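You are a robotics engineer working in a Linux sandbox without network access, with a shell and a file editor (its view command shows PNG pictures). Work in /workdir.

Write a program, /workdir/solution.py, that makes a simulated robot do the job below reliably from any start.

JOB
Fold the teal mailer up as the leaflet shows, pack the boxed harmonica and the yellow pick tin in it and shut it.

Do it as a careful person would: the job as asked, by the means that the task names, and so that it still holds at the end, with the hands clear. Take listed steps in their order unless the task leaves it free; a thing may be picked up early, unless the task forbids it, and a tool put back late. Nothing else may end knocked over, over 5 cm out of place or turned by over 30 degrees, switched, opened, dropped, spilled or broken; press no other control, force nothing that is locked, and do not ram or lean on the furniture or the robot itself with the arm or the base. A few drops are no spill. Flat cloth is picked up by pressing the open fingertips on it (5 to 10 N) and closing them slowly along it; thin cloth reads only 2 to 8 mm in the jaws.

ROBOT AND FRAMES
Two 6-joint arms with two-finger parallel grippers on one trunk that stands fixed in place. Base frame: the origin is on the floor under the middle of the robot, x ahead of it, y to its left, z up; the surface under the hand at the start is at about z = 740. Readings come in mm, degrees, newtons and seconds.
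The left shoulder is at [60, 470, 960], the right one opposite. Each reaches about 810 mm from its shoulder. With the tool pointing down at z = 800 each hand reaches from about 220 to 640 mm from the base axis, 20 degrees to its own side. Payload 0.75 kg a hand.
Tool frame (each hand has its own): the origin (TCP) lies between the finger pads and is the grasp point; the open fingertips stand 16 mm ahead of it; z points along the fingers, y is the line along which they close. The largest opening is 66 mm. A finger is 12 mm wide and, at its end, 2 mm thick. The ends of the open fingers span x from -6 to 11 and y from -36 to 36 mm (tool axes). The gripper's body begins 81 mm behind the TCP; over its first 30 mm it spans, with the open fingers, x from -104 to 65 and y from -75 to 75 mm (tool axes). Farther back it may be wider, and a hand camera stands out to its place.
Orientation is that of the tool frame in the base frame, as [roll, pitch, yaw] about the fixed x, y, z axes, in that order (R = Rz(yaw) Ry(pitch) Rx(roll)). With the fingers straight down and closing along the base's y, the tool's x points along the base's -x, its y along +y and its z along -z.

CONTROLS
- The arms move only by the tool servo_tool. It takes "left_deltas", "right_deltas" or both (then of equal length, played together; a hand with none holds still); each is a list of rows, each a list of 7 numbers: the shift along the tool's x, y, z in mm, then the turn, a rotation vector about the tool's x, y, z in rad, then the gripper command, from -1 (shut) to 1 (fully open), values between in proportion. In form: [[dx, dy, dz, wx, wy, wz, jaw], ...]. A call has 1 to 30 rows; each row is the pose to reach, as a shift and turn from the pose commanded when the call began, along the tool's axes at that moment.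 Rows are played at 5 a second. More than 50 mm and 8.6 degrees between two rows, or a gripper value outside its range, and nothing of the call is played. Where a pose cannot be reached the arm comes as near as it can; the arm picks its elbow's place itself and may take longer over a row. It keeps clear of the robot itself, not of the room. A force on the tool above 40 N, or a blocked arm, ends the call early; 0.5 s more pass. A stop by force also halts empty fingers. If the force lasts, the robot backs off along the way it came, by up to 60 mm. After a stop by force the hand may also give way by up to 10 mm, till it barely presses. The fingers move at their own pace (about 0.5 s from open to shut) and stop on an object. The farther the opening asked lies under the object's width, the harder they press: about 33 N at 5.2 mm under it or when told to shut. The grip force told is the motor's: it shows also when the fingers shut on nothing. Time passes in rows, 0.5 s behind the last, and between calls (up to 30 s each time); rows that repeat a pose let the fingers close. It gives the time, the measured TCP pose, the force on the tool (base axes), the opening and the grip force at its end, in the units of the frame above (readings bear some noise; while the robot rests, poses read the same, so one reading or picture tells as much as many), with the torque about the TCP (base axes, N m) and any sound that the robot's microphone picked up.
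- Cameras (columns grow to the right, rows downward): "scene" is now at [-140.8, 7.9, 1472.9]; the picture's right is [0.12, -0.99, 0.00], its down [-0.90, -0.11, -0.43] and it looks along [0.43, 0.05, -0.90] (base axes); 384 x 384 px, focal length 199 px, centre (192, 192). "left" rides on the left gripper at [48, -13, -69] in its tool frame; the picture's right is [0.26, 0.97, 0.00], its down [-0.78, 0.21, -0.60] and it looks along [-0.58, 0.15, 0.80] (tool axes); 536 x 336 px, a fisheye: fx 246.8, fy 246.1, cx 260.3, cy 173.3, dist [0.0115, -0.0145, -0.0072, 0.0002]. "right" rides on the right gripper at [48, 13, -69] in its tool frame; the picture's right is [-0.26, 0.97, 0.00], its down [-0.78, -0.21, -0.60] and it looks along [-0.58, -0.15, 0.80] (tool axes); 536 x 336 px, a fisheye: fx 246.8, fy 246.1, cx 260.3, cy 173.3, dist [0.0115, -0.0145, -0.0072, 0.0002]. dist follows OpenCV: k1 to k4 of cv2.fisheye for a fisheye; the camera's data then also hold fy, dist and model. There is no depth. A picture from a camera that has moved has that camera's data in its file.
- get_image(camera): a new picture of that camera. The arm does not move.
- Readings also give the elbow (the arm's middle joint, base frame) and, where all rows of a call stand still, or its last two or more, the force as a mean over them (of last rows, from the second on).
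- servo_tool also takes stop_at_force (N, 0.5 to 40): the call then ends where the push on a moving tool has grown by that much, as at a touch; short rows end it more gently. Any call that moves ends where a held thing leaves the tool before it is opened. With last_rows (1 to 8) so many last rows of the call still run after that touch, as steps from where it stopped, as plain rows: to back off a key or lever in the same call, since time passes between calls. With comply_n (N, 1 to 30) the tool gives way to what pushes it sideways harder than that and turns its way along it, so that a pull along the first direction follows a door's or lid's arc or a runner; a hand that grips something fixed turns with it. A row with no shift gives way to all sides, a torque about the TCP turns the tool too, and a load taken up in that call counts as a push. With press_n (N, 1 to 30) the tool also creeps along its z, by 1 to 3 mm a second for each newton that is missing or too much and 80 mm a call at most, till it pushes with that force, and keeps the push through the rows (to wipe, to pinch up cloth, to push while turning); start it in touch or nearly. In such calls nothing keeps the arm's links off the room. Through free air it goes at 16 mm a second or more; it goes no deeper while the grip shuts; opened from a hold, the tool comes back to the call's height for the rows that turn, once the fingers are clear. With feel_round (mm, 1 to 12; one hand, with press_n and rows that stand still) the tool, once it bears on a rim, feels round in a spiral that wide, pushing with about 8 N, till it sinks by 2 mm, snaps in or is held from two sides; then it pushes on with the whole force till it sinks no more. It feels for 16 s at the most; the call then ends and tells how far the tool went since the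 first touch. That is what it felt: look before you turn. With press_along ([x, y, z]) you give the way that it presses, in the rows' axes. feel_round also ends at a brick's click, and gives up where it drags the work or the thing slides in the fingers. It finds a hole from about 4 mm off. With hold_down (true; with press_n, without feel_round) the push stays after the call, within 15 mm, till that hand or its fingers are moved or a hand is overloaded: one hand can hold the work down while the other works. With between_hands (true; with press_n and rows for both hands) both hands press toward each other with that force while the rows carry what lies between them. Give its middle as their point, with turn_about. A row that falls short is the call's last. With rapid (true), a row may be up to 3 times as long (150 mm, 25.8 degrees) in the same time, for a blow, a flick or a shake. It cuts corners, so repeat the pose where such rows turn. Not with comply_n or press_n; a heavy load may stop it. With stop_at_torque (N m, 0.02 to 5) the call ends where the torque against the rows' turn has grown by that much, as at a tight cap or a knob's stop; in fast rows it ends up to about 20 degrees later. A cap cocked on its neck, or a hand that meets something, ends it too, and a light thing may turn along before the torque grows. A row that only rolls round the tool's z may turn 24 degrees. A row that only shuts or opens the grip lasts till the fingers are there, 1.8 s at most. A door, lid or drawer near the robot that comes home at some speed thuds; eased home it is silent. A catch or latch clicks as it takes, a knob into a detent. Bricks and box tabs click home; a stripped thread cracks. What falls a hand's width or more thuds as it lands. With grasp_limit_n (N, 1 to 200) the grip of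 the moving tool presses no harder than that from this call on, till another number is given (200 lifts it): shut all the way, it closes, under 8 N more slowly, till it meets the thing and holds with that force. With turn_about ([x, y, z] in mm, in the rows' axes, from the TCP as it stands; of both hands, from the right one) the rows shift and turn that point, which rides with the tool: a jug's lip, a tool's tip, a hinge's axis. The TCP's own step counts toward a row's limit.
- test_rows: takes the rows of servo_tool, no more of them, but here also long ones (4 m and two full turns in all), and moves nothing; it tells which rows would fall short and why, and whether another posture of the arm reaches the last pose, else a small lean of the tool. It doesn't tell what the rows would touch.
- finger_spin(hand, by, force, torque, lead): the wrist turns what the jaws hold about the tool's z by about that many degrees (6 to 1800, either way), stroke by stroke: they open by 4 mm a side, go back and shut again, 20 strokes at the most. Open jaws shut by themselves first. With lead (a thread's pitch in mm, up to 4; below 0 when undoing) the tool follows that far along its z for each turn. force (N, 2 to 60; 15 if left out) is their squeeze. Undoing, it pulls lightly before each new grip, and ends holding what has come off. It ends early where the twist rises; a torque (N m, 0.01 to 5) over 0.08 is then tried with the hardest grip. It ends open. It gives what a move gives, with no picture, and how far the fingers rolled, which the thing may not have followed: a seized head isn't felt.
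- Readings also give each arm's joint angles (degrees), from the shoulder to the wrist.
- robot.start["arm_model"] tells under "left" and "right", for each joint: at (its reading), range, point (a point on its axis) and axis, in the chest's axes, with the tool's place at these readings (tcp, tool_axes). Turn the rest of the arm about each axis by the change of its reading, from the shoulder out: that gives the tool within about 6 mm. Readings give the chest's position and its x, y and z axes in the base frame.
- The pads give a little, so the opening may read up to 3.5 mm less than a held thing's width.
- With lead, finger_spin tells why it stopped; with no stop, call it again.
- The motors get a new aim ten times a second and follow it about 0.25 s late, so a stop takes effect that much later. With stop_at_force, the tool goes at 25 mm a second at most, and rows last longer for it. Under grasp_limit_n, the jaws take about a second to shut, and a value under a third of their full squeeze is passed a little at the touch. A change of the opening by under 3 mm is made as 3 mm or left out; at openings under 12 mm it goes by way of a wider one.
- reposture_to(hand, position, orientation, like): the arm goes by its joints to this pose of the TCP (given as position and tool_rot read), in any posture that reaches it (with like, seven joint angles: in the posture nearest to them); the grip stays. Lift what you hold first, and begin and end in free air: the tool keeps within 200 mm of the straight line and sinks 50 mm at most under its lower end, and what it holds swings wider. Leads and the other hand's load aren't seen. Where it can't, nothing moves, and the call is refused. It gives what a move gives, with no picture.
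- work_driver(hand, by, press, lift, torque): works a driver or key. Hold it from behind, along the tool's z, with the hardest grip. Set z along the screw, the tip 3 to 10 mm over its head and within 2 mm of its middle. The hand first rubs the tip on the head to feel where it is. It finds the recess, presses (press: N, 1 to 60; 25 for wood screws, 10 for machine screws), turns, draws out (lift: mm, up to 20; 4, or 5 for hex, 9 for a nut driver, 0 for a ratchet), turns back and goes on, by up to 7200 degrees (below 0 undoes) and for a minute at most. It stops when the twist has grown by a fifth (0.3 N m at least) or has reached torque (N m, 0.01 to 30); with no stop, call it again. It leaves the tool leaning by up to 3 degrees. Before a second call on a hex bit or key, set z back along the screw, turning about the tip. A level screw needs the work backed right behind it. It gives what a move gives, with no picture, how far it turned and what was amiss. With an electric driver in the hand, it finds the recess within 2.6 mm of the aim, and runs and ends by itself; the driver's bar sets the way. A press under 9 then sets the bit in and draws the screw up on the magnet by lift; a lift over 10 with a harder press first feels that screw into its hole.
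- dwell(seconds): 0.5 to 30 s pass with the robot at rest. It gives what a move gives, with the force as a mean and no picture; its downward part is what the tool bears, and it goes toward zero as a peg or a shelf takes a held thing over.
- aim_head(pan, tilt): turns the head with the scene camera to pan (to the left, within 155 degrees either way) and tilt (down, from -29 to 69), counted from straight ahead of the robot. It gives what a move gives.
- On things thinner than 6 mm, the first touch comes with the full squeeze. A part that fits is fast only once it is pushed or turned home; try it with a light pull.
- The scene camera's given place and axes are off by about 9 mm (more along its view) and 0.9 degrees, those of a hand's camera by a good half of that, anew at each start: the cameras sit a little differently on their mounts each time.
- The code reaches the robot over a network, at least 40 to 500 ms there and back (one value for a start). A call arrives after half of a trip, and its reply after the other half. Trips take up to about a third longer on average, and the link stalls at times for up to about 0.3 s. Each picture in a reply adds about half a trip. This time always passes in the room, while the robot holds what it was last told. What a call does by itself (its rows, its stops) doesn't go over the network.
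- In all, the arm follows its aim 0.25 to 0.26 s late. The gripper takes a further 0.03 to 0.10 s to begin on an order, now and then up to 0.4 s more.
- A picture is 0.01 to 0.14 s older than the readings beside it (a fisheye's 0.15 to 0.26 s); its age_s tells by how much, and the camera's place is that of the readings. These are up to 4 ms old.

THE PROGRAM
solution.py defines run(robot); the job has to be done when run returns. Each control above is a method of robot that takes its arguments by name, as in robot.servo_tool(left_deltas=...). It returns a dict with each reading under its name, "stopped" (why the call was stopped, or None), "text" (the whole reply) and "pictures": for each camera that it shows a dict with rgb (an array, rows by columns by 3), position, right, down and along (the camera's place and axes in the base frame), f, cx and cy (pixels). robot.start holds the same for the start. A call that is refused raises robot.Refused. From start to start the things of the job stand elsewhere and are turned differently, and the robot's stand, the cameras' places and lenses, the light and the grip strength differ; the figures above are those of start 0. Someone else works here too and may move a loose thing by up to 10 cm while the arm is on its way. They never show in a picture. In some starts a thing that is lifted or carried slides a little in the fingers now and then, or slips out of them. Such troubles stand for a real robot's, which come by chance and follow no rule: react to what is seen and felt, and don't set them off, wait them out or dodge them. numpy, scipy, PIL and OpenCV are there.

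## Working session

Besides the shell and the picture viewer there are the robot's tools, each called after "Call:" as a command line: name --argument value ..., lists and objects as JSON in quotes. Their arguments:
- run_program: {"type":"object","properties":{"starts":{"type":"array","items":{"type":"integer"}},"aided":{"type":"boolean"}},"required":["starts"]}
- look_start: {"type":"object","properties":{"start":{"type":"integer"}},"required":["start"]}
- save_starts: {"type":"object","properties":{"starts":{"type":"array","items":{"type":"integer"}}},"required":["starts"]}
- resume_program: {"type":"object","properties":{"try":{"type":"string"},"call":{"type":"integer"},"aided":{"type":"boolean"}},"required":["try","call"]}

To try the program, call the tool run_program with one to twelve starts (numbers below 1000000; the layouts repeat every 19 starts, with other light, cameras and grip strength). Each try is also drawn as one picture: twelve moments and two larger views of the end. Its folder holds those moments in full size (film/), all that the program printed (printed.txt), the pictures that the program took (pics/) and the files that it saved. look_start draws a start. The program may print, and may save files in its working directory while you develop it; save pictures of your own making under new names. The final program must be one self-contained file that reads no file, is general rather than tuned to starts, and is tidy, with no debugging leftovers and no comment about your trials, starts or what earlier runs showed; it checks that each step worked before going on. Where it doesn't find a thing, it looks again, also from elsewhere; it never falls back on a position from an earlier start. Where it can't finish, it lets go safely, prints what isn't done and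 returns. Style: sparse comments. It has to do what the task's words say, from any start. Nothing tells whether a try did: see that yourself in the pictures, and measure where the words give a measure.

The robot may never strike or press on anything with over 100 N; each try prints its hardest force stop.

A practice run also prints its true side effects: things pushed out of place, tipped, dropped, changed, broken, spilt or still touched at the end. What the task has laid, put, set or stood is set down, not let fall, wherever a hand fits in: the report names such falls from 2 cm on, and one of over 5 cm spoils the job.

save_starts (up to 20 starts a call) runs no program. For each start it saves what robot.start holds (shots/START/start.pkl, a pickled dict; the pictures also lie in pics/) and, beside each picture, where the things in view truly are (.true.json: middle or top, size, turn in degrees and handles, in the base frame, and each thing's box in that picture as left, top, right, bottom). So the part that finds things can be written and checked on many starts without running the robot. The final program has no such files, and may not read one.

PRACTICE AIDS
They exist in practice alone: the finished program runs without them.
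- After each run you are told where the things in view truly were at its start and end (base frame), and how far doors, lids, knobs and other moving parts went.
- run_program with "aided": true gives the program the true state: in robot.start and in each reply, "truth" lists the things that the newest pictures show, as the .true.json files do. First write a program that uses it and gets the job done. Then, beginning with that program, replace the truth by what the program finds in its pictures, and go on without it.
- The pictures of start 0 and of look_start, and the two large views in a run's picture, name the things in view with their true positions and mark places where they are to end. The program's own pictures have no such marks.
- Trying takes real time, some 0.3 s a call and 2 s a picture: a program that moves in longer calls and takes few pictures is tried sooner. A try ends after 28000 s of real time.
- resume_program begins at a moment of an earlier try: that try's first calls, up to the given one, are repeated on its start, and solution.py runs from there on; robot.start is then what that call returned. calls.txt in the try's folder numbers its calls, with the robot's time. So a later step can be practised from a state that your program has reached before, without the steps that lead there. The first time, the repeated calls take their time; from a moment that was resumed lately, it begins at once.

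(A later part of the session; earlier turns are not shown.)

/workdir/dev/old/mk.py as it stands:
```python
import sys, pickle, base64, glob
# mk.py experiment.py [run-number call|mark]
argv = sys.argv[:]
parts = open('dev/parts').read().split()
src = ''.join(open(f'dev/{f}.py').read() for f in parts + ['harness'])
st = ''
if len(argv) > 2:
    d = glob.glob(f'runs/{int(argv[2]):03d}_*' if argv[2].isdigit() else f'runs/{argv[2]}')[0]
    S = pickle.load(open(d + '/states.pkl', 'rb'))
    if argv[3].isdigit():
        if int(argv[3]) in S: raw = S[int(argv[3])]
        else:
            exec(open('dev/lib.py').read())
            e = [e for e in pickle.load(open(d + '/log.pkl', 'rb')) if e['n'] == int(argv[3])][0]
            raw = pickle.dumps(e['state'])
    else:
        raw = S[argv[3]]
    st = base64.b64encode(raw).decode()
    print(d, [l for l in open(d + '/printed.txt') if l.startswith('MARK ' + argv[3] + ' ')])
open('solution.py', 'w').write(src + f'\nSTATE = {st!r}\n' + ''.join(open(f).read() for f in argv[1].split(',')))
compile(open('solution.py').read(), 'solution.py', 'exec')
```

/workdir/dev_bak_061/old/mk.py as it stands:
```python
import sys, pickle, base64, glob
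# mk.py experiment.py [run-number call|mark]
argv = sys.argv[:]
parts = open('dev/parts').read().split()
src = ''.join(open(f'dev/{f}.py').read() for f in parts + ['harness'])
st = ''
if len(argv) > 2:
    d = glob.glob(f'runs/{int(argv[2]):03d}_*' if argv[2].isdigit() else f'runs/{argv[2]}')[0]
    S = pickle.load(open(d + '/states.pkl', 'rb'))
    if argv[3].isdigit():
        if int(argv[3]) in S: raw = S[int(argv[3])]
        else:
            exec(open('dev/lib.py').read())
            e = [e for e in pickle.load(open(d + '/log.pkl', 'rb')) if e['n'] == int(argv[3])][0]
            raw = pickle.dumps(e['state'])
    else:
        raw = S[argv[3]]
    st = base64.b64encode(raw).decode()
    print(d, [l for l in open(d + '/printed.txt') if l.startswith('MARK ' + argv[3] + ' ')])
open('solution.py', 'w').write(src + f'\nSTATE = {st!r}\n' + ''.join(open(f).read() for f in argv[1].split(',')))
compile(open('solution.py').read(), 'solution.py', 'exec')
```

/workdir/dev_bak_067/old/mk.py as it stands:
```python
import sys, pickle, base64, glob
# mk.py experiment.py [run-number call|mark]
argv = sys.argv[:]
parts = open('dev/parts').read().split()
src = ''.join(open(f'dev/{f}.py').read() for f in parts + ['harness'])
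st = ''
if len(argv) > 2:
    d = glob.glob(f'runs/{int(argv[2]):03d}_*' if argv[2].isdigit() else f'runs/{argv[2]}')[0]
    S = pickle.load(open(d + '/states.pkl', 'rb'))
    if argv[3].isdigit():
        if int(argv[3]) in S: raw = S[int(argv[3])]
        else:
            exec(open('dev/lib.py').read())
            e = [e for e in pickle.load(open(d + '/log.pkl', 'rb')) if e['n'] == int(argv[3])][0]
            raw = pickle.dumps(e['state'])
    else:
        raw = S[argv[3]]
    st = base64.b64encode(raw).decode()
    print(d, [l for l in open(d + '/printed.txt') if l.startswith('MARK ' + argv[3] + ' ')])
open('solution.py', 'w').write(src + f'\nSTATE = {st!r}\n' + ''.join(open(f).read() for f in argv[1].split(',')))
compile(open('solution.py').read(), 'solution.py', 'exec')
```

```bash
cd /workdir; cat dev/p3.py
```

```text
# Looking and holding

ASIDE = -20, 160, 140
GRIPS = {'front': ((-53.5, 20, 38), lean(32, 0, -90)), 'side': ((-28, 84.8, 44), lean(0, -25, -180))}


def at(b, a, p, R, gap=SHUT, finger=0, push=(0, 0, 0), frame=None):
    """A pose on the mailer, given as for the left hand; finger picks one fingertip in place of their middle."""
    (G, t), M = frame or b.box.base(), np.diag([1., a.side, 1])
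    return Pose(t + G @ M @ (p - R[:, 1] * finger * gap / 2), G @ M @ R @ M, gap, G @ M @ push)


def parked(a):
    return Pose(np.array([330, 290 * a.side, 980.]), lean(30 * a.side, 0, -90 * a.side))


def hover(b, a, w):
    """Goes near the work and makes sure from there that the mailer has not been moved."""
    b.swing({a: w}, hold=2)
    see(b, [a], far=0)


def inspect(b, a, p, *changed):
    """Looks from near by, and from farther off as well if a panel isn't where it was thought to be."""
    thought, w = b.box, at(b, a, p, lean(30, 0, -90), OPEN)
    b.swing({a: w}, hold=2)
    views = see(b, [a], *changed)
    if any(abs(b.box.fold[name] - thought.fold[name]) > 10 for name in changed):
        b.swing({a: parked(a)}, hold=2)
        b.box = thought
        b.box = best_fit(b, [*views, b.view(a)], changed, 16)
        b.swing({a: w})


def release(b):
    if b.holder:
        a, w, b.holder = b.holder, b.anchor, None
        b.go(a, w, hold=1)
        b.go(a, w.but(gap=30), hold=1)
        b.go(a, w.but(gap=30).back(70), step=15)


def survey(b, *changed):
    release(b)
    b.swing({a: parked(a) for a in b.arms}, hold=2)
    see(b, b.arms, *changed)


def pin(b, a, p, leans):
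    """Presses the card onto the table with the open fingertips, in the first lean that the arm takes with ease."""
    def pose():
        return max((at(b, a, (*p, 4), lean(*k), OPEN) for k in leans), key=lambda w: min(a.ease(w, w.back(60)), 8))
    hover(b, a, pose().back(60))
    w = pose()
    b.reach(a, w.back(10), 2.5)
    b.go(a, w, w.but(push=-16 * Z), step=4)


def unpin(b, a):
    w = a.goal.but(push=0 * Z)
    b.go(a, w, w.back(8), w.back(60), step=15)
    b.swing({a: parked(a)})


def grasp(b, a, wall):
    def pose():
        return at(b, a, GRIPS[wall][0] - 36 * cos(b.box.fold['front']) * X, GRIPS[wall][1], 34)
    survey(b)
    hover(b, a, pose().back(70))
    w = pose()
    b.reach(a, w.back(36))
    b.reach(a, w, 1.6, step=8)
    b.go(a, w.but(gap=SHUT), hold=3)
    check(1 < a.width < 12, f'the {wall} wall is not in the jaws')
    b.holder, b.held, b.anchor = a, wall, w.but(gap=SHUT)
    b.box.at[:2] -= 36 * cos(b.box.fold['front']) * b.box.base()[0][:2, 0]
    b.box.fold['front'] = 90


def take(b, a, wall, to):
    """Holds the mailer by a wall, slides it to where the other hand can work on it and presses it down."""
    if (b.holder, b.held) == (a, wall):
        b.swing({b.other(a): parked(b.other(a))}, hold=0)
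    else:
        grasp(b, a, wall)
    route = []
    for place in np.linspace(b.box.at, to, 5):
        G = rot(Z, place[2] - b.box.at[2])
        route.append(Pose(np.r_[place[:2], TABLE] + G @ (b.anchor.p - b.box.base()[1]), G @ b.anchor.R, SHUT))
    b.go(a, *route, step=8, turn=3, hold=1)
    check(norm(a.error()) < 6.8, f'the {wall} wall has slid in the jaws')
    b.settle(a)
    b.anchor, b.box.at = route[-1], np.array(to, float)
    b.go(a, b.anchor.but(push=-7 * Z), hold=1)
    check(a.width > 1, f'the {wall} wall has slipped out of the jaws')


# The front and back walls

def glide(b, routes):
    """Slides fingertips over the table. One that sticks would dig in ever harder, so it backs up and goes on higher."""
    lift = dict.fromkeys(routes, 0)
    for poses in stages(routes, 10, 8):
        for _ in range(4):
            b.follow({a: [w.moved(lift[a] * Z)] for a, w in zip(routes, poses)}, step=5, turn=2)
            stuck = [a for a in routes if norm(a.error()[:2]) > 7]
            if not stuck:
                break
            for a in stuck:
                b.go(a, a.goal.but(p=a.pose().p))
                lift[a] += 1.2
        lift = {a: max(up - .3, 0) for a, up in lift.items()}


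def drag(b, goal):
    """Slides the flat blank by two fingertips in the notches between its back ears and its wings."""
    def notch(a, y, z, push=0):
        def pose(k, y, z):
            return at(b, a, (118, y, z + 3), lean(*k, -90), push=-push * Z)
        leans = [(out, ahead) for out in range(15, 56, 10) for ahead in range(0, -31, -10)]
        return pose(max(leans, key=lambda k: min(a.ease(pose(k, 95, 0), pose(k, 125, 40)), 25) + .4 * k[1]
                        - .02 * abs(k[0] - 30)), y, z)

    def both(*route, **options):
        b.follow({a: [notch(a, *k) for k in route] for a in b.arms}, **options)
    b.swing({a: notch(a, 125, 40) for a in b.arms}, hold=2)
    see(b, b.arms)
    both((125, 40), (112, 7), hold=1)
    for a in b.arms:
        b.settle(a, 2)
    both((110, 0), (110, 0, 1.2), step=4)
    routes = {a: [] for a in b.arms}
    for b.box.at in np.linspace(b.box.at, goal, 5):
        for a in b.arms:
            routes[a].append(notch(a, 90, 0, 1.2))
    glide(b, routes)
    both((100, 0), (106, 8), (125, 40), step=15)


def lay_askew(b, within):
    """Turns the blank so that one hand pushes straight at its front edge and the other at a back ear; gives both."""
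    s = math.copysign(1, b.box.at[2])
    goal, play = np.array([348, -20 * s, 47 * s]), np.array([8, 8, 3])
    for more in range(5):
        if norm((goal - b.box.at) * [1, 1, 2.5]) < within + more:
            return b.arms[::-int(s)]
        drag(b, goal + np.clip(goal - b.box.at, -play, play))
        survey(b)
    raise Trouble('the blank does not follow the fingers')


def about(b, a, crease, out, R):
    """Poses of the outer fingertip at some radius and angle round a crease that lies on the table."""
    finger = np.sign(out @ R[:, 1])
    toe = 4.85 * abs(R[2, 0]) + max(0, -2.2 * finger * R[2, 1])

    def tip(r, deg, gap=OPEN, shift=0):
        return at(b, a, np.r_[crease, toe] + r * (out * cos(deg) + Z * sin(deg)) + shift, R, gap, finger)
    return tip


def feel_edge(b, a, tip, r):
    """Taps along the table until the fingertip meets the card, and sets it down just short of there."""
    def tap(r, floor):
        w = tip(r, 0, shift=floor * Z)
        b.go(a, tip(r + 5, 0, shift=(floor + 6) * Z), w.moved(5 * Z), w, w.but(push=-3.5 * Z), step=3, hold=1)
        note('tap', r, np.round(a.error(), 1))  #D
        return a.error()
    b.reach(a, tip(r + 14, 0).moved(6 * Z))
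    floor = tap(r + 9, 0)[2]
    for edge in range(r + 5, r - 7, -2):
        off = tap(edge, floor)
        if off[2] > 1 or norm(off) > 4:
            break
    for back in (2, 3, 4, 5):
        if tap(edge + back, floor)[2] < .9:
            break


def pry(b, a, name, tip, r, enough):
    """Bends a flat panel off the table by the friction of a fingertip on its cut edge."""
    inward, reach = tip(r - 1, 0).p - tip(r, 0).p, tip(r, 0).p - shoulder(a.side)
    askew = math.degrees(math.atan2(np.cross(inward, reach)[2], inward @ reach))
    # The arm is stiff along its reach, and only a push near that line keeps the finger from skidding.
    push = 14 * rot(Z, np.clip(.65 * askew, -20, 20)) @ inward
    hover(b, a, tip(r + 14, 0).moved(45 * Z))
    for depth in (4, 4, 6, 3, 5, 4, None):
        if b.box.fold[name] > enough:
            return
        check(depth, f'the {name} panel does not come off the table')
        feel_edge(b, a, tip, r)
        shift = a.pose().p - tip(r + depth, 0).p
        w = tip(r, 0, shift=shift)
        b.go(a, w.but(push=6.5 * inward - 3.5 * Z), step=1.5, hold=1)
        b.go(a, w.but(push=push - 3 * Z))
        b.go(a, *[tip(r, deg, shift=shift).but(push=push) for deg in (0, 0, 0, *range(1, 9), *range(10, 31, 2))])
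        b.go(a, tip(r, 30), tip(r + 14, 30), tip(r + 14, 0).moved(45 * Z), hold=2)
        see(b, [a], name, far=8)
        print('pried', name, round(b.box.fold[name]))  #D


def raise_front(b):
    b.loose.update({'front': (0, 120), 'left front ear': (-24, 4), 'right front ear': (-24, 4)})
    if b.box.fold['front'] < 78:
        a, o = lay_askew(b, 12)
        pin(b, o, (24, -3), [(0, 20, 0), (0, 10, 0), (10, 10, 0)])
        tip = about(b, a, (-53.5, 30), -X, rot(Y, -12) @ lean(35, 0, -90))
        pry(b, a, 'front', tip, 61, 6)
        now = min(b.box.fold['front'], 68)
        under = min(61 * sin(now) - 1, 16) * np.array([.32, 0, -1])

        def scoop(deg):
            """The fingertip goes along with the panel's edge, which would jam if it had to slide."""
            push = np.interp(deg, [now, 50], [5, 2]) * (tip(60, deg).p - tip(61, deg).p)
            return tip(61, deg, shift=under).but(push=push)

        def press(deg):
            return tip(50, deg - 5, 24, 40 * Y)
        b.reach(a, tip(61, now, shift=under - 8 * X + 2 * Z))
        b.go(a, tip(61, now, shift=under), *map(scoop, np.linspace(now, 70, 24)), step=4)
        b.go(a, tip(49, 76, 44, 25 * Y), *map(press, range(95, 156, 5)), step=4, hold=26)
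        b.go(a, *map(press, range(145, 74, -10)), step=6, hold=1)
        b.go(a, press(75).moved(30 * Z), press(75).back(90))
        b.box.fold.update({'front': 87, 'left front ear': -14, 'right front ear': -14})
        unpin(b, o)
        survey(b, 'front')
        check(b.box.fold['front'] > 78, 'the front wall does not stay up')
    b.loose['front'] = 70, 115


def raise_back(b):
    """Pries up one of the back wall's ears and swings the wall up by it."""
    a, o = lay_askew(b, 20)[::-1] if b.box.fold['back'] < 10 else b.arms[::1 if b.box.at[2] > 0 else -1]
    ear, z = a.name + ' back ear', -np.array([sin(40), cos(40), 0])
    flat = np.array([np.cross(Z, z), Z, z]).T
    b.loose.update({'back': (0, 110), ear: (-30, 60), o.name + ' back ear': (-21, 4)})

    def grip(wall, deg, gap=SHUT, finger=0):
        return at(b, a, (93, 111, CARD + finger * CARD), flat, gap, finger,
                  frame=b.box.panel(ear, {'back': wall, ear: deg}))

    def swung(wall):
        return grip(wall, np.interp(wall, [0, 45, 90, 120, 155], [48, 35, 0, -20, -35]))

    def bend(now, to):
        check(1 < a.width < 12, 'the back ear is not in the jaws')
        start, route = b.box.at, []
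        for wall in np.linspace(now, 90, 10)[1:]:
            b.box.at = start + ([385, 12 - 20 * a.side, 0] - start) * max(wall - 20, 0) / 70
            route.append(swung(wall))
        b.go(a, *route, step=8, turn=3)
        b.go(a, *[swung(wall).but(push=-5 * Z) for wall in np.linspace(105, to, 4)], turn=2.5, hold=26)
        b.go(a, *[swung(wall).but(push=-3 * Z) for wall in range(140, 89, -10)], grip(90, 10), turn=3, hold=2)
        b.go(a, grip(90, 10, 30), hold=2)
        b.go(a, grip(90, 10, 30).back(25), grip(90, 10, 30).back(35).moved(60 * Z))
        b.box.fold.update({'back': 84, ear: 3, o.name + ' back ear': -8})
        survey(b, 'back', ear)
    if b.box.fold['back'] < 35:
        pin(b, o, (70, 50), [(20, 0, -90), (28, -5, -90), (36, -10, -90), (44, -15, -90)])
        tip = about(b, a, (86, 84.8), Y, rot(X, 50) @ rot(Z, 5) @ flat)
        pry(b, a, ear, tip, 49, 12)
        b.go(a, tip(56, 1).moved(4 * Z))
        b.go(a, tip(56, 1), tip(41, 1), tip(37, 12), tip(35, 30), grip(0, 48, OPEN, -1), step=3)
        b.go(a, grip(0, 48, 8, -1), step=4)
        b.go(a, grip(0, 48), hold=3)
        unpin(b, o)
        bend(0, 151)
    for to in (152, 155):
        if b.box.fold['back'] < 82:
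            w = grip(b.box.fold['back'], b.box.fold[ear], 40)
            b.swing({a: w.back(60)}, hold=0)
            b.reach(a, w.back(36))
            b.go(a, w, w.but(gap=SHUT), step=10, hold=3)
            bend(b.box.fold['back'], to)
    check(b.box.fold['back'] > 72, 'the back wall does not stay up')
    b.loose['back'] = 55, 112


# The ears and the side walls

def fold_ear(b, a, wall, to):
    """Sweeps an ear far into the mailer, from where it springs back to about square."""
    e, behind = (1, 30) if wall == 'back' else (-1, 18)

    def tip(deg, force=0, r=38):
        along, normal = np.array([-e * sin(deg), cos(deg), 0]), np.array([e * cos(deg), sin(deg), 0])
        crease, k = [e * (53.5 + 22 * cos(b.box.fold[wall])), 84.8, 24], np.clip((50 - deg) / 70, 0, 1)
        R = lean(44 + 11 * k, -27 + 25 * k, -184) if wall == 'back' else lean(45, -3, -175)
        return at(b, a, crease + r * along + 6.5 * normal, R, push=-force * normal)
    now = b.box.fold[f'{a.name} {wall} ear'] - behind
    b.swing({a: tip(now, r=65).moved(55 * Z)}, hold=0)
    b.go(a, tip(now, r=65), tip(now), step=12)
    b.go(a, *[tip(deg, max(deg, 0) / 60) for deg in np.linspace(now, to, 16)], step=6, hold=1)
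    b.insist(a)
    b.go(a, *[tip(deg, (deg - 80) / 30) for deg in np.linspace(to, 80, 5)], tip(70), step=8)
    b.go(a, tip(70).back(30), tip(70).back(40).moved(50 * Z))
    b.box.fold[f'{a.name} {wall} ear'] = 87


def fold_ears(b, a):
    take(b, b.other(a), 'front', (388, 15, -14 * a.side))
    ears = {wall: f'{a.name} {wall} ear' for wall in ('back', 'front')}
    b.loose.update(dict.fromkeys(ears.values(), (-25, 115)))
    for more in (0, 6, 12, None):
        inspect(b, a, (0, 115, 110), 'back', *ears.values())
        open_ears = [wall for wall, ear in ears.items() if b.box.fold[ear] < 78]
        if not open_ears:
            break
        check(more is not None, 'an ear does not stay in')
        for wall in open_ears:
            fold_ear(b, a, wall, {'back': 152, 'front': 138}[wall] + more)
    b.loose.update(dict.fromkeys(ears.values(), (60, 112)))


def right_back(b, a, to):
    """Pushes the back wall upright by the lid's wing."""
    def tip(wall, off=0):
        G, t = b.box.panel(a.name + ' wing', {'back': wall})
        return at(b, a, 0 * Z, lean(45, 22, 0)).but(p=t + G @ [172, 105 * a.side, -6 - off])
    now = b.box.fold['back']
    b.swing({a: tip(now, 14).back(70)}, hold=0)
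    b.reach(a, tip(now, 14))
    b.go(a, tip(to), step=5, hold=2)
    b.go(a, tip(now, 10), tip(now, 10).back(60))
    b.box.fold['back'] = 85


def raise_side(b, a):
    """The holding hand tips the mailer, so that a finger of the other gets under the side flap and can bend it up."""
    def under(y, z, gap=46):
        return at(b, a, (-15, y, z), lean(50, 10, 0), gap, 1)
    o, w, (G, t) = b.holder, b.anchor, b.box.base()
    tilt, pivot = rot(G[:, 0], 10.5 * a.side), t - 88 * a.side * G[:, 1]
    b.swing({a: under(240, 50, OPEN)}, hold=0)
    b.go(o, w, Pose(pivot + tilt @ (w.p - pivot) + 4 * Z, tilt @ w.R, SHUT), hold=1)
    b.reach(a, under(236, 11, OPEN))
    b.go(a, under(195, 11, OPEN), step=8)
    b.follow({a: [under(194, 20, OPEN), under(189, 35, OPEN)], o: [w, w.but(push=-8 * Z)]}, step=6, hold=1)
    b.go(a, under(170, 66, 56), under(140, 89), under(103, 98), under(80, 98), under(62, 91), step=6, hold=2)
    b.go(a, under(90, 100), under(140, 92), under(185, 75), step=10)
    b.go(a, under(200, 130))
    b.box.fold.update({a.name + ' outer': 46, a.name + ' top': 12})


def over_side(b, a, z, gap=SHUT, force=0):
    return at(b, a, (-5, 83.5, z), lean(12, -14, -180), gap, push=-force * Z)
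< truncated lines 349-437 >
...aws')
        b.go(a, grip(-20, max(tuck, 20)), grip(back, 55), grip(back, 80), grip(back, 108), turn=3.5, hold=12)
        b.go(a, grip(back + 5, 85), grip(-22, 60), turn=4, hold=1)
        b.go(a, grip(-22, 60, 24), hold=2)
        b.go(a, grip(-22, 60, 24).back(60), step=15)
        b.box.fold.update(lid=-15, tuck=56)
        inspect(b, a, ASIDE, 'lid', 'tuck')
    check(b.box.fold['tuck'] > 45, 'the tuck flap does not stay bent')
    b.loose.update(lid=(-26, 10), tuck=(40, 76))


def turn_wing(b, a):
    """Pinches the wing and turns it about its crease as far as the wrist goes."""
    def grip(deg, gap=SHUT):
        G = rot(Z, deg)
        return at(b, a, [0, 77, 58] + 37 * G @ Y, G @ lean(36, 0, -90), gap, frame=b.box.upright('lid'))
    now = b.box.fold[a.name + ' wing']
    b.swing({a: grip(now, 40).back(70)}, hold=0)
    b.reach(a, grip(now, 40).back(36))
    b.go(a, grip(now, 40), step=12)
    b.go(a, grip(now), hold=3)
    check(1 < a.width < 12, 'the wing is not in the jaws')
    b.go(a, *map(grip, np.linspace(now, 85, 8)), turn=4, hold=1)
    b.go(a, *map(grip, np.linspace(85, 51, 4)), hold=1)
    b.go(a, grip(51, 24), hold=2)
    b.go(a, grip(51, 24).back(55), step=15)
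    b.box.fold[a.name + ' wing'] = 44


def press_wing(b, a):
    """The front finger sweeps the wing round while the rear one backs the lid."""
    def tip(deg):
        x, y = [0, 77] + 38 * np.array([-sin(deg), cos(deg)]) + 3 * np.array([cos(deg), sin(deg)])
        rear = np.interp(deg, [115, 145, 162], [9, 5, 1])
        return at(b, a, (x, y, 58), lean(55, 0, -90), rear - x, -1, frame=b.box.upright('lid'))
    now = b.box.fold[a.name + ' wing'] - 20
    b.swing({a: tip(now).back(45)})
    b.settle(a, 2)
    b.go(a, tip(now), step=12)
    b.go(a, *map(tip, np.linspace(now, 162, 14)), step=5, hold=27)
    b.go(a, *map(tip, range(150, 69, -10)), step=8)
    b.go(a, tip(70).back(60))
    b.box.fold[a.name + ' wing'] = 94


def fold_wing(b, a):
    take(b, b.other(a), 'front' if a is b.left else 'side', (380, 0, -10 * a.side))
    wing = a.name + ' wing'
    b.loose[wing] = -15, 115
    inspect(b, a, ASIDE, wing)
    if b.box.fold[wing] < 28:
        turn_wing(b, a)
        inspect(b, a, ASIDE, wing)
        check(b.box.fold[wing] > 28, 'the wing does not stay bent')
    if b.box.fold[wing] < 87:
        press_wing(b, a)
        inspect(b, a, ASIDE, wing)
        check(b.box.fold[wing] > 87, 'the wing does not stay in')
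    b.loose[wing] = 50, 112


# Packing and shutting

def set_out(b):
    """Leaves the mailer where both hands reach into it and round it."""
    goal = np.array([305, -32, -30])
    for more in range(5):
        if norm((goal - b.box.at) * [1, 1, 2.5]) < 12 + 3 * more and not b.holder:
            return
        take(b, b.left, 'side', goal)
        survey(b)
    raise Trouble('the mailer does not stay where it is put')


def above(a, spot, height):
    return Pose(np.r_[spot[:2], TABLE + height], lean(5 * a.side, 0, -90 * a.side))


def find(b, thing):
    """The nearer hand, the thing as it lies, its place (x, y, yaw) and that hand's view of it from above."""
    def glimpses():
        yield b.first_view
        for a in b.arms:
            for x, y in ((330, 290), (400, 380), (260, 200)):
                b.swing({a: above(a, (x, y * a.side), 230)}, hold=2)
                yield b.view(a)
            b.swing({a: parked(a)}, hold=0)
        yield b.view()
    for view in glimpses():
        score, spot = locate(thing, view, (185, -470), (560, 520))
        note('glimpse', round(score, 2), spot)  #D
        a = b.left if spot[1] > b.box.at[1] else b.right
        for _ in range(3 * (score > .35)):
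            b.swing({a: above(a, spot, 150)}, hold=2)
            view, guess = b.view(a), spot
            score, spot, lying = make_out(thing, view, guess[:2], 140)
            note('hover', round(score, 2), spot)  #D
            if score < .5:
                break
            if norm((spot - guess)[:2]) < 25:
                return a, lying, spot, view
    raise Trouble(f'the {thing.name} is not to be seen')


def clearance(box, w):
    """How far the hand keeps from the edges of the card."""
    (G, t), parts = box.frames(), hand_parts(w.gap)[:, None]
    P = (turned(G[EDGE_PANEL], EDGE_POINT) + t[EDGE_PANEL] - w.p) @ w.R
    return np.maximum(parts.min(2) - P, P - parts.max(2)).max(2).min()


def pick(b, a, thing, spot, view, spin):
    """Grips the thing by two of its sides, with the hand spun clear of the mailer and of all else on the table."""
    def merit(w):
        P = np.array([(x, y, 0) for x in (-25, 0, 25) for y in (-80, -60, 60, 80)]
                     + [(x, y, 0) for x in (60, 80) for y in (-30, 0, 30)]) @ w.R.T + w.p
        bare = sample(np.maximum(view.warm, 1 - view.known), view.pixels(P)).sum()
        room = min(clearance(b.box, w.back(up)) for up in (0, 30, 60, 90))
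        return min(a.ease(w, w.back(180)), 10) + bare + min(room, 15) - angle(w.R, tool(spin)) / 60

    def pose(turn):
        return Pose(np.r_[spot[:2], TABLE + 5], tool(turn if thing is TIN else turn + spot[2]))
    turn = max(range(0, 360, 15 if thing is TIN else 180), key=lambda turn: merit(pose(turn)))
    b.swing({a: pose(turn).back(180)}, hold=0)
    b.swing({a: pose(turn).back(50)}, hold=2)
    guess, (score, spot) = spot, locate(thing, b.view(a), spot[:2] - 40, spot[:2] + 40)
    note('close', round(score, 2), spot, 'turn', turn, 'room', round(clearance(b.box, pose(turn))))  #D
    spot[2] = guess[2] + (spot[2] - guess[2] + 90) % 180 - 90
    check(score > .5 and norm((spot - guess)[:2]) < 20, f'the {thing.name} has been moved')
    b.reach(a, pose(turn).back(28), 1.6)
    b.reach(a, pose(turn), 1.6, step=10)
    b.go(a, pose(turn).but(gap=SHUT), hold=4, grasp_limit_n=16)


def reach_in(b, a, start, work, end):
    """Takes the fingers down into the mailer, slowly through the places (x, y, z, downward force) and out again."""
    def tips(x, y, z, force=0):
        return at(b, a, (x, y, z), lean(0, -12, -180), 24, push=-force * Z)
    b.swing({a: tips(-48, 0, 150)}, hold=0)
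    b.go(a, tips(-32, 0, 88), tips(*start), step=14)
    b.go(a, *[tips(*place) for place in work], step=7, hold=3)
    b.go(a, tips(*end), tips(-32, 0, 88), tips(-48, 0, 150), step=14)


def nudge(b, a):
    """Pushes the harmonica against the back wall, which leaves room for the tin."""
    reach_in(b, a, (-16, 0, 40), [(-10, 0, 15), (11, 0, 15)], (-10, 0, 20))


def shove(b, a, thing, now, to):
    """Slides a thing in the mailer by pressing on its top."""
    start, top = np.clip(now - [5, 0], [-20, -36], [12, 36]), 2 * CARD + thing.height
    end = np.clip(start + to - now, [-20, -36], [13, 36])
    reach_in(b, a, (*start, top + 12), [(*start, top), (*start, top, 4), (*end, top, 4)], (*end, top + 12))


def put_in(b, a, thing, spot, view):
    """Carries the thing low over the table, lifts it over the side wall and sets it down before the leaning lid."""
    if thing is TIN:
        spin, way = -180, [(28, 185, 30, 0), (-12, 135, 80, 8), (-24, 0, 78, 8), (-19, 0, 40, 3), (-17, 0, 8, 0)]
    else:
        spin, way = -90, [(-15, 190, 32, 10), (-28, 160, 90, 24), (-24, 0, 85, 24), (3, 0, 50, 24), (20, 0, 22, 24),
                          (23, 0, 13, 22)]
    pick(b, a, thing, spot, view, b.box.at[2] + a.side * spin)
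    check(abs(a.width - thing.width) < 6, f'the {thing.name} is not in the jaws')
    source, b.lifted[thing.name] = a.goal, a
    short = max(190 - a.side * b.box.local(source.p)[1], 0)
    route = [source.back(25), source.back(25).moved(short * a.side * b.box.base()[0][:, 1]),
             *(at(b, a, p, lean(0, -tilt, spin)) for *p, tilt in way)]

    def holds():
        check(a.width > 10, f'the {thing.name} has slipped out of the jaws')
    try:
        b.go(a, *route[:2], step=10, hold=1)
        holds()
        b.swing({a: route[2]}, hold=0)
        holds()
        now = best_fit(b, [b.view(b.other(a))], (), 16)
        check(norm(now.at - b.box.at) < 9, 'the mailer has been moved')
        b.go(a, route[3])
        b.reach(a, route[4], 1.6)
        holds()
        b.go(a, *route[5:], step=8, hold=1)
    except Trouble:
        if a.width > 10:
            put_back(b, a, route, source)
        raise
    b.go(a, route[-1].but(gap=thing.width + 8), hold=3, grasp_limit_n=200)
    way_out = [*route[-2:3:-1], route[4].but(p=at(b, a, (-48, 0, 110), route[4].R).p)]
    b.go(a, *[w.but(gap=thing.width + 8) for w in way_out], step=10)
    if thing is not TIN:
        nudge(b, a)


def put_back(b, a, route, source):
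    a.aim, a.goal = a.q, a.pose().but(gap=SHUT)
    passed = np.argmin([norm(w.p - a.goal.p) for w in route])
    for w in route[max(passed - 1, 0)::-1]:
        b.swing({a: w})
    b.go(a, source.back(3), step=8, hold=2)


def lies_inside(b, a, thing):
    """Looks into the mailer from over its lid, and moves the thing if it is in the way of the flaps or of the tin."""
    for last in (False, False, False, True):
        b.swing({a: at(b, a, (-45, 20, 225), lean(0, -10, -90), OPEN)}, hold=2)
        view = see(b, [a, b.other(a)])[0]
        score, spot, lying = make_out(thing, view, b.box.at[:2], 70, TABLE + 2 * CARD)
        x, y = now = b.box.local(np.r_[spot[:2], TABLE])[:2] * [1, a.side]
        note('inside', thing.name, round(score, 2), round(x), round(y), round(spot[2] - b.box.at[2]))  #D
        inside = score > .3 and abs(x) < 45 and abs(y) < 70
        if last or not inside:
            break
        if thing is HARMONICA and (x < 13 or abs(y) > 17):
            shove(b, a, lying, now, (max(x, 20), 0))
        elif thing is HARMONICA and x < 23:
            nudge(b, a)
        elif thing is TIN and (x < -23 or abs(y) > 45):
            shove(b, a, thing, now, (-15, 0))
        else:
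            break
    b.swing({a: parked(a)})
    return inside


def pack(b, thing):
    set_out(b)
    if thing.name not in b.lifted or not lies_inside(b, b.lifted[thing.name], thing):
        a, lying, spot, view = find(b, thing)
        put_in(b, a, lying, spot, view)
        check(lies_inside(b, a, thing), f'the {thing.name} is not in the mailer')


def on_lid(lid, short=0):
    return [53.5, 12, 62.6] + (103.9 - short) * rot(Y, -lid) @ Z


def tuck_in(b, a):
    """Steers the tuck flap in behind the front wall, while the other hand backs the mailer."""
    def steer(lid, slope):
        """The front fingertip on the flap; the rear one passes wide of the crease and then closes in on the lid."""
        R, out, across = lean(20, -20, -90), rot(Y, -lid) @ X, rot(Y, -slope) @ Z
        front = on_lid(lid) + 37 * across + CARD * np.cross(Y, across)
        gap = ((on_lid(lid) - front) @ out + CARD) / (R[:, 1] @ out) + np.interp(slope, [124, 131], [15, 0])
        return at(b, a, front, R, np.clip(gap, 24, OPEN), -1, np.clip(lid / 50, 0, 1) * np.array([1, 0, -1.5]))
    o, lid, tuck, ahead = b.other(a), b.box.fold['lid'], b.box.fold['tuck'], b.box.base()[0][:, 0]
    way = [(lid, lid + tuck + 9), (8, 78), (22, 104), (31, 124), (34, 131), (40, 146), (45, 157), (50, 166), (55, 171),
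           (60, 174), (64, 175)]
    b.swing({a: steer(lid, lid + tuck - 26).back(40)}, hold=0)
    b.reach(a, steer(lid, lid + tuck - 26), 1.6)
    lag = 0 * Z
    for down, slope in way:
        if slope >= way[0][1]:
            # Only while the flap is bent does the fingertip have the friction to take the lid along.
            down, backed = max(min(down, slope - tuck - 14), min(lid + 2, 54)), o.pose().p
            b.go(a, steer(down, slope).moved(lag), step=5, hold=1)
            gave = ahead @ (o.pose().p - backed)
            check(a.error()[2] < 12 and gave < 8, 'the lid has caught')
            lag = np.clip(.5 * lag - .5 * a.error(), -6, 6)
            b.box.at += gave * ahead
    b.box.fold.update(lid=64, tuck=105)


def shut_lid(b):
    a, o = b.arms

    def press(lid, ahead=4, force=2):
        """The rear fingertip on the lid, with the front one lifted clear of the wall."""
        return at(b, a, on_lid(lid, 51) + CARD * rot(Y, -lid) @ X, lean(14, ahead, -90), OPEN, 1, -force * Z)

    def stop(x, y, z):
        return at(b, o, (x, y, z), lean(0, 54, 0), 56)
    b.loose.update(lid=(-26, 96), tuck=(40, 125))
    survey(b, 'left wing', 'right wing')
    # A lid that is part way down leaves no room to take the mailer by a wall.
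    if b.box.fold['lid'] < 12:
        for arm in b.arms:
            if b.box.fold[arm.name + ' wing'] < 84:
                fold_wing(b, arm)
        set_out(b)
    b.swing({o: stop(100, 60, 100)}, hold=0)
    b.reach(o, stop(74, 0, 48))
    b.go(o, stop(54, 0, 42), step=5, hold=2)
    inspect(b, a, ASIDE, 'lid', 'tuck')
    if b.box.fold['lid'] < 66:
        tuck_in(b, a)
        b.go(a, press(64, -8), press(67, 0), step=4)
    else:
        b.swing({a: press(b.box.fold['lid']).back(40)})
    b.go(a, *[press(lid) for lid in (72, 80, 88) if lid > b.box.fold['lid']], press(90, force=8), step=4, hold=4)
    b.box.fold.update(lid=90, tuck=90)
    b.go(a, press(88, force=0), press(88, force=0).back(70))
    b.go(o, stop(76, 0, 52), stop(100, 60, 100))
    survey(b, 'lid')
    check(b.box.fold['lid'] > 85, 'the lid does not stay shut')


def retreat(b):
    """Lets go, draws each hand back along its fingers and lifts it."""
    b.holder = None
    for a in b.arms:
        w = a.pose().but(gap=min(a.width + 22, OPEN))
        a.aim, a.goal = a.q, w
        with suppress(Trouble):
            b.go(a, w, hold=2, grasp_limit_n=200)
        for back, up in ((18, 0), (16, 6), (8, 20), (0, 25)):
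            w = a.goal.back(back).moved(up * Z)
            with suppress(Trouble):
                b.swing({a: w if a.ease(w) > 0 else a.goal.moved(18 * Z)}, hold=0)
    for a in b.arms:
        with suppress(Trouble):
            b.swing({a: parked(a)})


def plan(b):
    return [('find the mailer', calibrate), ('raise the front wall', raise_front), ('raise the back wall', raise_back),
            *[(f'fold the {a.name} ears in', fold_ears, a) for a in b.arms],
            *[(f'raise, roll and lock the {a.name} side wall', lock_side, a) for a in b.arms[::-1]],
            ('bend the tuck flap', fold_tuck), *[(f'bend the {a.name} wing', fold_wing, a) for a in b.arms],
            *[(f'pack the {thing.name}', pack, thing) for thing in (HARMONICA, TIN)], ('shut the lid', shut_lid)]


def attempt(b, what, step, *arguments):
    for again in range(6):
        try:
            if again and b.box:
                survey(b, *b.loose)
            step(b, *arguments)
            return True
        except Trouble as why:
            print(f'Trying to {what}: {why}')
            retreat(b)
    return False


def run(robot):
    b = Bot(robot)
    steps = plan(b)
    for i, step in enumerate(steps):
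        if not attempt(b, *step):
            print('Not done:', '; '.join(what for what, *_ in steps[i:]))
            return
    print('The mailer is folded, packed and shut.')
```

```bash
cd /workdir; sed -n 345,440p dev/p3.py; ls runs | tail -3; head -c 600 solution.py
```

```text
def over_side(b, a, z, gap=SHUT, force=0):
    return at(b, a, (-5, 83.5, z), lean(12, -14, -180), gap, push=-force * Z)


def roll_side(b, a):
    """Rolls the inner wall over the ears, squeezes it against the outer one and drags its tabs home."""
    def jaws(y, z, out, gap):
        return at(b, a, (-5, y, z), lean(out, np.interp(out, [0, 30], [-14, -22]), -180), gap, 1)

    def pinch(gap, z, up=0):
        return at(b, a, (-5, 84.8, z), lean(0, -14, -180), gap, push=up * Z)
    walls, clicks = family(a.name + ' outer'), b.clicks
    if sum(b.box.fold[name] for name in walls[1:]) < 45:
        way_in = (185, 115, 30, 50), (175, 72, 30, 50), (124, 90, 28, 50), (98, 91, 26, 50), (76, 82, 25, 52), \
            (65, 73, 25, 49)
    else:
        way_in = (125, 130, 45, OPEN), (106, 86, 45, OPEN), (73, 87, 45, OPEN), (46, 92, 45, OPEN)
    b.swing({a: jaws(*way_in[0])}, hold=0)
    b.reach(a, jaws(*way_in[1]))
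    # This is how the walls spring back if the tabs do not take.
    b.box.fold.update(zip(walls, (54, 45, 50)))
    b.go(a, *[jaws(*k) for k in (*way_in[2:], (56, 67, 25, 44), (51, 60, 22, 43), (50, 49, 14, 42), (52, 37, 6, 39),
                                 (58, 26, 0, 33))], step=5)
    b.go(b.holder, b.anchor.but(push=-5 * Z))
    for k in ((22, 29), (14, 30, 2)):
        b.go(a, pinch(*k), hold=3)
    for force in (18, 22, 26, 28, 28, 28):
        b.go(a, pinch(SHUT, 31, 3), hold=7, grasp_limit_n=200)
        b.go(a, pinch(SHUT, 31, -force), hold=5, grasp_limit_n=7)
        if b.clicks - clicks > 1:
            b.box.fold.update(dict.fromkeys(walls, 90))
            break
    b.go(a, pinch(SHUT, 25), pinch(24, 25), hold=2, grasp_limit_n=200)
    b.go(a, over_side(b, a, 80, 24), step=12, hold=1)
    check(b.clicks - clicks > 1, 'the tabs do not click')


def press_top(b, a):
    b.swing({a: over_side(b, a, 80)}, hold=0)
    b.go(a, over_side(b, a, 74), hold=3)
    b.settle(a)
    b.go(a, over_side(b, a, 65), over_side(b, a, 65, force=16), step=3, hold=2)
    b.go(a, over_side(b, a, 66), over_side(b, a, 80), over_side(b, a, 95).moved(30 * a.side * b.box.base()[0][:, 1]))


def lock_side(b, a):
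    take(b, b.other(a), 'front', (392, 4 - 42 * a.side, 18 * a.side))
    outer = a.name + ' outer'
    b.loose.update(dict.fromkeys(family(outer), (0, 97)))
    if b.box.fold[outer] < 35:
        inspect(b, a, ASIDE, 'back')
        raise_side(b, a)
    if b.box.fold[outer] < 80:
        inspect(b, a, ASIDE, outer, 'back')
        check(b.box.fold[outer] > 35, 'the side wall does not stay up')
        # A back wall that leans out lifts its ear into the way of the wall top.
        for least, to in ((85, 94), (82, 100)):
            if b.box.fold['back'] < least:
                right_back(b, a, to)
                inspect(b, a, ASIDE, 'back')
        roll_side(b, a)
    press_top(b, a)
    for name in (*family(outer), a.name + ' front ear', a.name + ' back ear'):
        b.loose.pop(name, None)
        b.box.fold[name] = 90
    b.loose.update(front=(84, 96), back=(81, 96))
    b.box.fold['back'] = 89
    inspect(b, a, ASIDE)


# The lid's flaps

def fold_tuck(b):
    """Bends the tuck flap, and with it the lid backward, which makes room for packing."""
    a = b.left

    def grip(lid, tuck, gap=SHUT):
        return at(b, a, (0, 54, 30), lean(65, 0, 90), gap, frame=b.box.upright('tuck', lid=lid, tuck=tuck))
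    take(b, b.right, 'front', (380, 0, -10))
    b.loose.update(lid=(-30, 25), tuck=(-10, 100))
    inspect(b, a, ASIDE, 'lid', 'tuck')
    for back in (-38, -44):
        lid, tuck = b.box.fold['lid'], b.box.fold['tuck']
        if tuck > 45 and lid < -7:
            break
        w = grip(lid, tuck, 40)
        b.swing({a: w.back(60)}, hold=0)
        b.reach(a, w.back(30))
        b.go(a, w, step=12)
        b.go(a, w.but(gap=SHUT), hold=3)
        check(1 < a.width < 12, 'the tuck flap is not in the jaws')
        b.go(a, grip(-20, max(tuck, 20)), grip(back, 55), grip(back, 80), grip(back, 108), turn=3.5, hold=12)
        b.go(a, grip(back + 5, 85), grip(-22, 60), turn=4, hold=1)
        b.go(a, grip(-22, 60, 24), hold=2)
083_start69
084_start61
085_start61
"""Folds the teal mailer, packs the harmonica and the pick tin in it and shuts it.

Lengths are in mm and angles in degrees. The mailer's frame lies in the middle of its base, with x toward the lid.
"""
import math
import re
from collections import namedtuple
from contextlib import suppress

import cv2
import numpy as np
from scipy.ndimage import map_coordinates
from scipy.optimize import least_squares
from scipy.spatial.transform import Rotation

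X, Y, Z = np.eye(3)
SIDE = {'left': 1, 'right': -1}
TABLE = 740.0
OPEN, SHUT = 66.0, 0.0


class Trouble(Exception):
    """A move did not work out.
```

Call:
resume_program --try "083_start60" --call 408 --aided true

```text
start 60: the program ran to its end; ended at 1058 s after 100 calls; force stops 0; side effects: none; picture: runs/086_start60/film.png
truly, at the start (base frame, mm): teal mailer middle [369.0, 18.0, 741.0], turned -56.0 degrees; boxed harmonica middle [437.0, 308.0, 750.0], turned -117.0 degrees; teal mailer inside top [372.0, 20.0, 743.0], turned -56.0 degrees; yellow pick tin middle [335.0, -280.0, 748.0], turned -90.0 degrees; teal mailer left outer wall middle [302.0, 116.0, 741.0], turned to -0.0 degrees (shut 90.0, open 0.0); teal mailer left wall top middle [283.0, 144.0, 741.0], turned to 0.0 degrees (shut 90.0, open 0.0); teal mailer front wall middle [299.0, -29.0, 741.0], turned to 0.0 degrees (shut 90.0, open 0.0); teal mailer left back ear middle [376.0, 154.0, 741.0], turned to 0.0 degrees (shut 90.0, open 0.0); teal mailer left inner wall middle [264.0, 172.0, 741.0], turned to 0.0 degrees (shut 90.0, open 0.0); teal mailer right front ear middle [361.0, -119.0, 741.0], turned to -0.0 degrees (shut 90.0, open 0.0); teal mailer left front ear middle [239.0, 61.0, 741.0], turned to -0.0 degrees (shut 90.0, open 0.0); teal mailer back wall middle [438.0, 65.0, 741.0], turned to -0.0 degrees (shut 90.0, open 0.0); teal mailer left lid wing middle [451.0, 193.0, 741.0], turned to 0.0 degrees (shut 90.0, open 0.0); teal mailer right outer wall middle [435.0, -81.0, 741.0], turned to -0.0 degrees (shut 90.0, open 0.0); teal mailer right wall top middle [454.0, -109.0, 741.0], turned to 0.0 degrees (shut 90.0, open 0.0); teal mailer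 lid middle [507.0, 111.0, 741.0], turned to -0.0 degrees (shut 90.0, open 0.0)
truly, at the end (base frame, mm): teal mailer right wall top middle [251.0, -104.0, 802.0], turned to 92.5 degrees (shut 90.0, open 0.0); teal mailer right outer wall middle [249.0, -107.0, 772.0], turned to 89.6 degrees (shut 90.0, open 0.0); teal mailer right lid wing middle [257.0, -96.0, 778.0], turned to 95.5 degrees (shut 90.0, open 0.0); teal mailer right inner wall middle [253.0, -101.0, 772.0], turned to 86.8 degrees (shut 90.0, open 0.0); teal mailer left wall top middle [334.0, 44.0, 802.0], turned to 92.9 degrees (shut 90.0, open 0.0); teal mailer back wall middle [338.0, -56.0, 772.0], turned to 91.2 degrees (shut 90.0, open 0.0); teal mailer lid middle [293.0, -30.0, 800.0], turned to 91.3 degrees (shut 90.0, open 0.0); teal mailer left outer wall middle [335.0, 47.0, 772.0], turned to 89.6 degrees (shut 90.0, open 0.0); teal mailer left inner wall middle [332.0, 41.0, 772.0], turned to 86.5 degrees (shut 90.0, open 0.0); orange t-shirt middle [556.0, -435.0, 776.0], its own corners (two of the hem, then the upper outer ends) [[560.0, -514.0, 745.0], [552.0, -442.0, 745.0], [654.0, -386.0, 745.0], [479.0, -490.0, 745.0]], the middle of its top edge [578.0, -351.0, 749.0], 20% lying open; shirt basket middle [565.0, -438.0, 785.0], turned 0.0 degrees; teal mailer front wall middle [245.0, -4.0, 772.0], turned to 89.2 degrees (shut 90.0, open 0.0)
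truly, parts that move: teal mailer left outer wall turns from 90 (shut) to 0 (open) degrees: -0 at the start, -0.2 to 90.4 on the way, 89.6 at the end; teal mailer left wall top turns from 90 (shut) to 0 (open) degrees: 0 at the start, 0 to 99.3 on the way, 92.9 at the end; teal mailer front wall turns from 90 (shut) to 0 (open) degrees: 0 at the start, 0 to 146.8 on the way, 89.2 at the end; teal mailer left back ear turns from 90 (shut) to 0 (open) degrees: 0 at the start, -30.6 to 148.6 on the way, 89.5 at the end; teal mailer left inner wall turns from 90 (shut) to 0 (open) degrees: 0 at the start, 0 to 108.9 on the way, 86.5 at the end; teal mailer right front ear turns from 90 (shut) to 0 (open) degrees: -0 at the start, -27.9 to 150.1 on the way, 89.5 at the end; teal mailer left front ear turns from 90 (shut) to 0 (open) degrees: -0 at the start, -27.9 to 141 on the way, 89.5 at the end; teal mailer back wall turns from 90 (shut) to 0 (open) degrees: -0 at the start, -0 to 145.6 on the way, 91.2 at the end
END
```

```bash
cd /workdir; cat runs/086_start60/printed.txt | head -40; grep -E '==|TROUBLE|harm=' runs/086_start60/trace.txt | cut -c1-200 | head -40; cat dev/mk.py
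```

```text
END
== 10 pack the harmonica (after call 408)
409 take:997 r6:-99,-276,240 e-3,3,0 w65.4 B=90 BASKET=565/-438/0 F=90 Lbe=90 Lfe=90 Li=86 Lo=90 Lt=94 Lw=95 Rbe=90 Rfe=90 Ri=87 Ro=90 Rt=92 Rw=96 box=371/2/10/1/0 harm=457/318/757/-82/90 lid=-14 tin=
430 pick:1480 l5:-31,383,4 e1,1,-1 w20.5 harm=460/318/757/-82/90
431 put_in:1522 l5:-29,384,32 e2,1,2 w20.5 harm=461/318/785/-82/91
432 put_in:1524 l7:-17,189,33 e-2,-1,1 w20.5 harm=374/144/785/-119/100
434 put_in:1528 l3:-30,159,91 e-2,-1,1 w20.5 harm=345/126/841/-120/114
435 put_in:1529 l8:-26,-2,88 e-2,-2,3 w20.5 harm=271/-16/838/-120/114
436 settle:353 l1:-25,-2,86 e-1,-2,1 w20.5 harm=271/-17/836/-120/114
437 settle:353 l1:-26,0,83 e-2,0,-2 w20.5 harm=271/-15/833/-119/114
438 settle:353 l1:-25,0,84 e-1,0,-1 w20.5 harm=272/-15/835/-119/114
439 put_in:1531 l14:20,-1,12 e-3,-1,-1 w20.5 harm=312/-38/763/-120/112
440 put_in:1536 l4:20,-2,13 e-3,-2,0 w29.4 harm=316/-40/761/-120/99
441 put_in:1538 l14:-47,0,112 e1,0,2 w29.4 harm=318/-41/760/-119/90
444 reach_in:1489 l10:8,-3,17 e-3,-3,2 w24.5 box=298/-31/-29/0/0 harm=320/-42/760/-120/90
== 11 pack the pick tin (after call 449)
470 put_in:1531 r11:-15,2,10 e2,2,2 w48.7 harm=321/-43/760/-119/90 tin=290/-25/751/-90/0
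== 12 shut the lid (after call 476)
485 shut_lid:1631 r7:58,4,44 e4,4,2 w55.5 box=296/-30/-30/0/0 harm=319/-42/760/-120/90 tin=288/-24/751/-91/0
488 tuck_in:1597 l9:75,30,239 e1,3,-1 w37.5 box=295/-29/-30/0/0 harm=319/-41/760/-120/90 tin=288/-23/751/-91/0
489 tuck_in:1598 l3:89,18,206 e2,4,0 w37.5 harm=318/-41/760/-120/90
496 tuck_in:1604 l4:-18,13,116 e-1,-1,1 w40.6 harm=318/-42/760/-119/90 lid=45 tuck=111
502 shut_lid:1635 l6:-24,13,88 e3,1,3 w66.0 box=293/-31/-29/0/0 harm=317/-43/760/-119/90 tin=286/-25/751/-91/0 tuck=106
503 shut_lid:1638 l11:-31,14,67 e1,1,0 w66.0 box=293/-30/-29/0/0 harm=316/-42/760/-119/90 lid=91 tin=285/-24/751/-90/0 tuck=88
# mk.py [-r run step | -c run call] [-l last] [-e extra.py] | final
import sys, pickle, base64, glob
argv = sys.argv[1:]
src = ''.join(open(f'dev/{f}.py').read() for f in open('dev/parts').read().split())
if argv == ['final']:
    src = ''.join(l for l in src.splitlines(True) if not l.rstrip().endswith('#D'))
else:
    src += open('dev/harness.py').read(); raw = b''
    def opt(k, n=1): return argv[argv.index(k) + 1:argv.index(k) + 1 + n] if k in argv else None
    if opt('-r') or opt('-c'):
        exec(open('dev/lib.py').read())
        r, k = opt('-r', 2) or opt('-c', 2); d = rundir(r); S = pickle.load(open(d + '/states.pkl', 'rb'))
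        if opt('-r'): n, raw = S[int(k)]
        else:
            n = int(k); e = [e for e in load(r) if e['n'] == n and 'state' in e][0]
            raw = pickle.dumps(dict(e['state'], first_view=pickle.loads(S[max(S)][1])['first_view']))
        print('resume', d, 'call', n)
    src += f'\nSTATE = {base64.b64encode(raw).decode()!r}\n'
    if opt('-l'): src += f'LAST = {opt("-l")[0]}\n'
    if opt('-e'): src += open(opt('-e')[0]).read()
compile(src, 'solution.py', 'exec'); open('solution.py', 'w').write(src)
```

View /workdir/runs/086_start60/film.png

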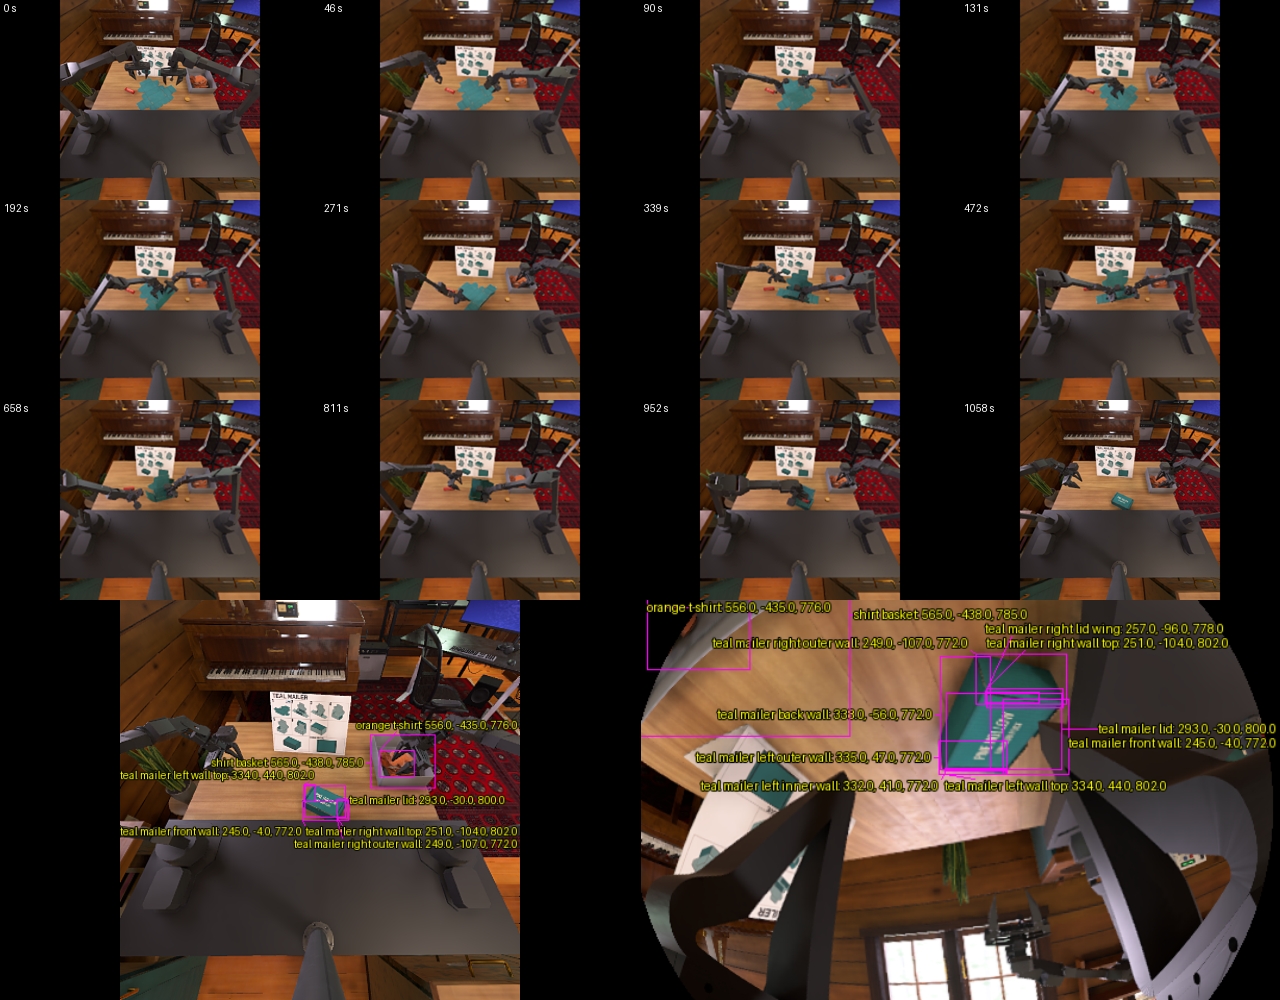

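```bash
cd /workdir; python3 dev/mk.py
```

```text
(no output)
```

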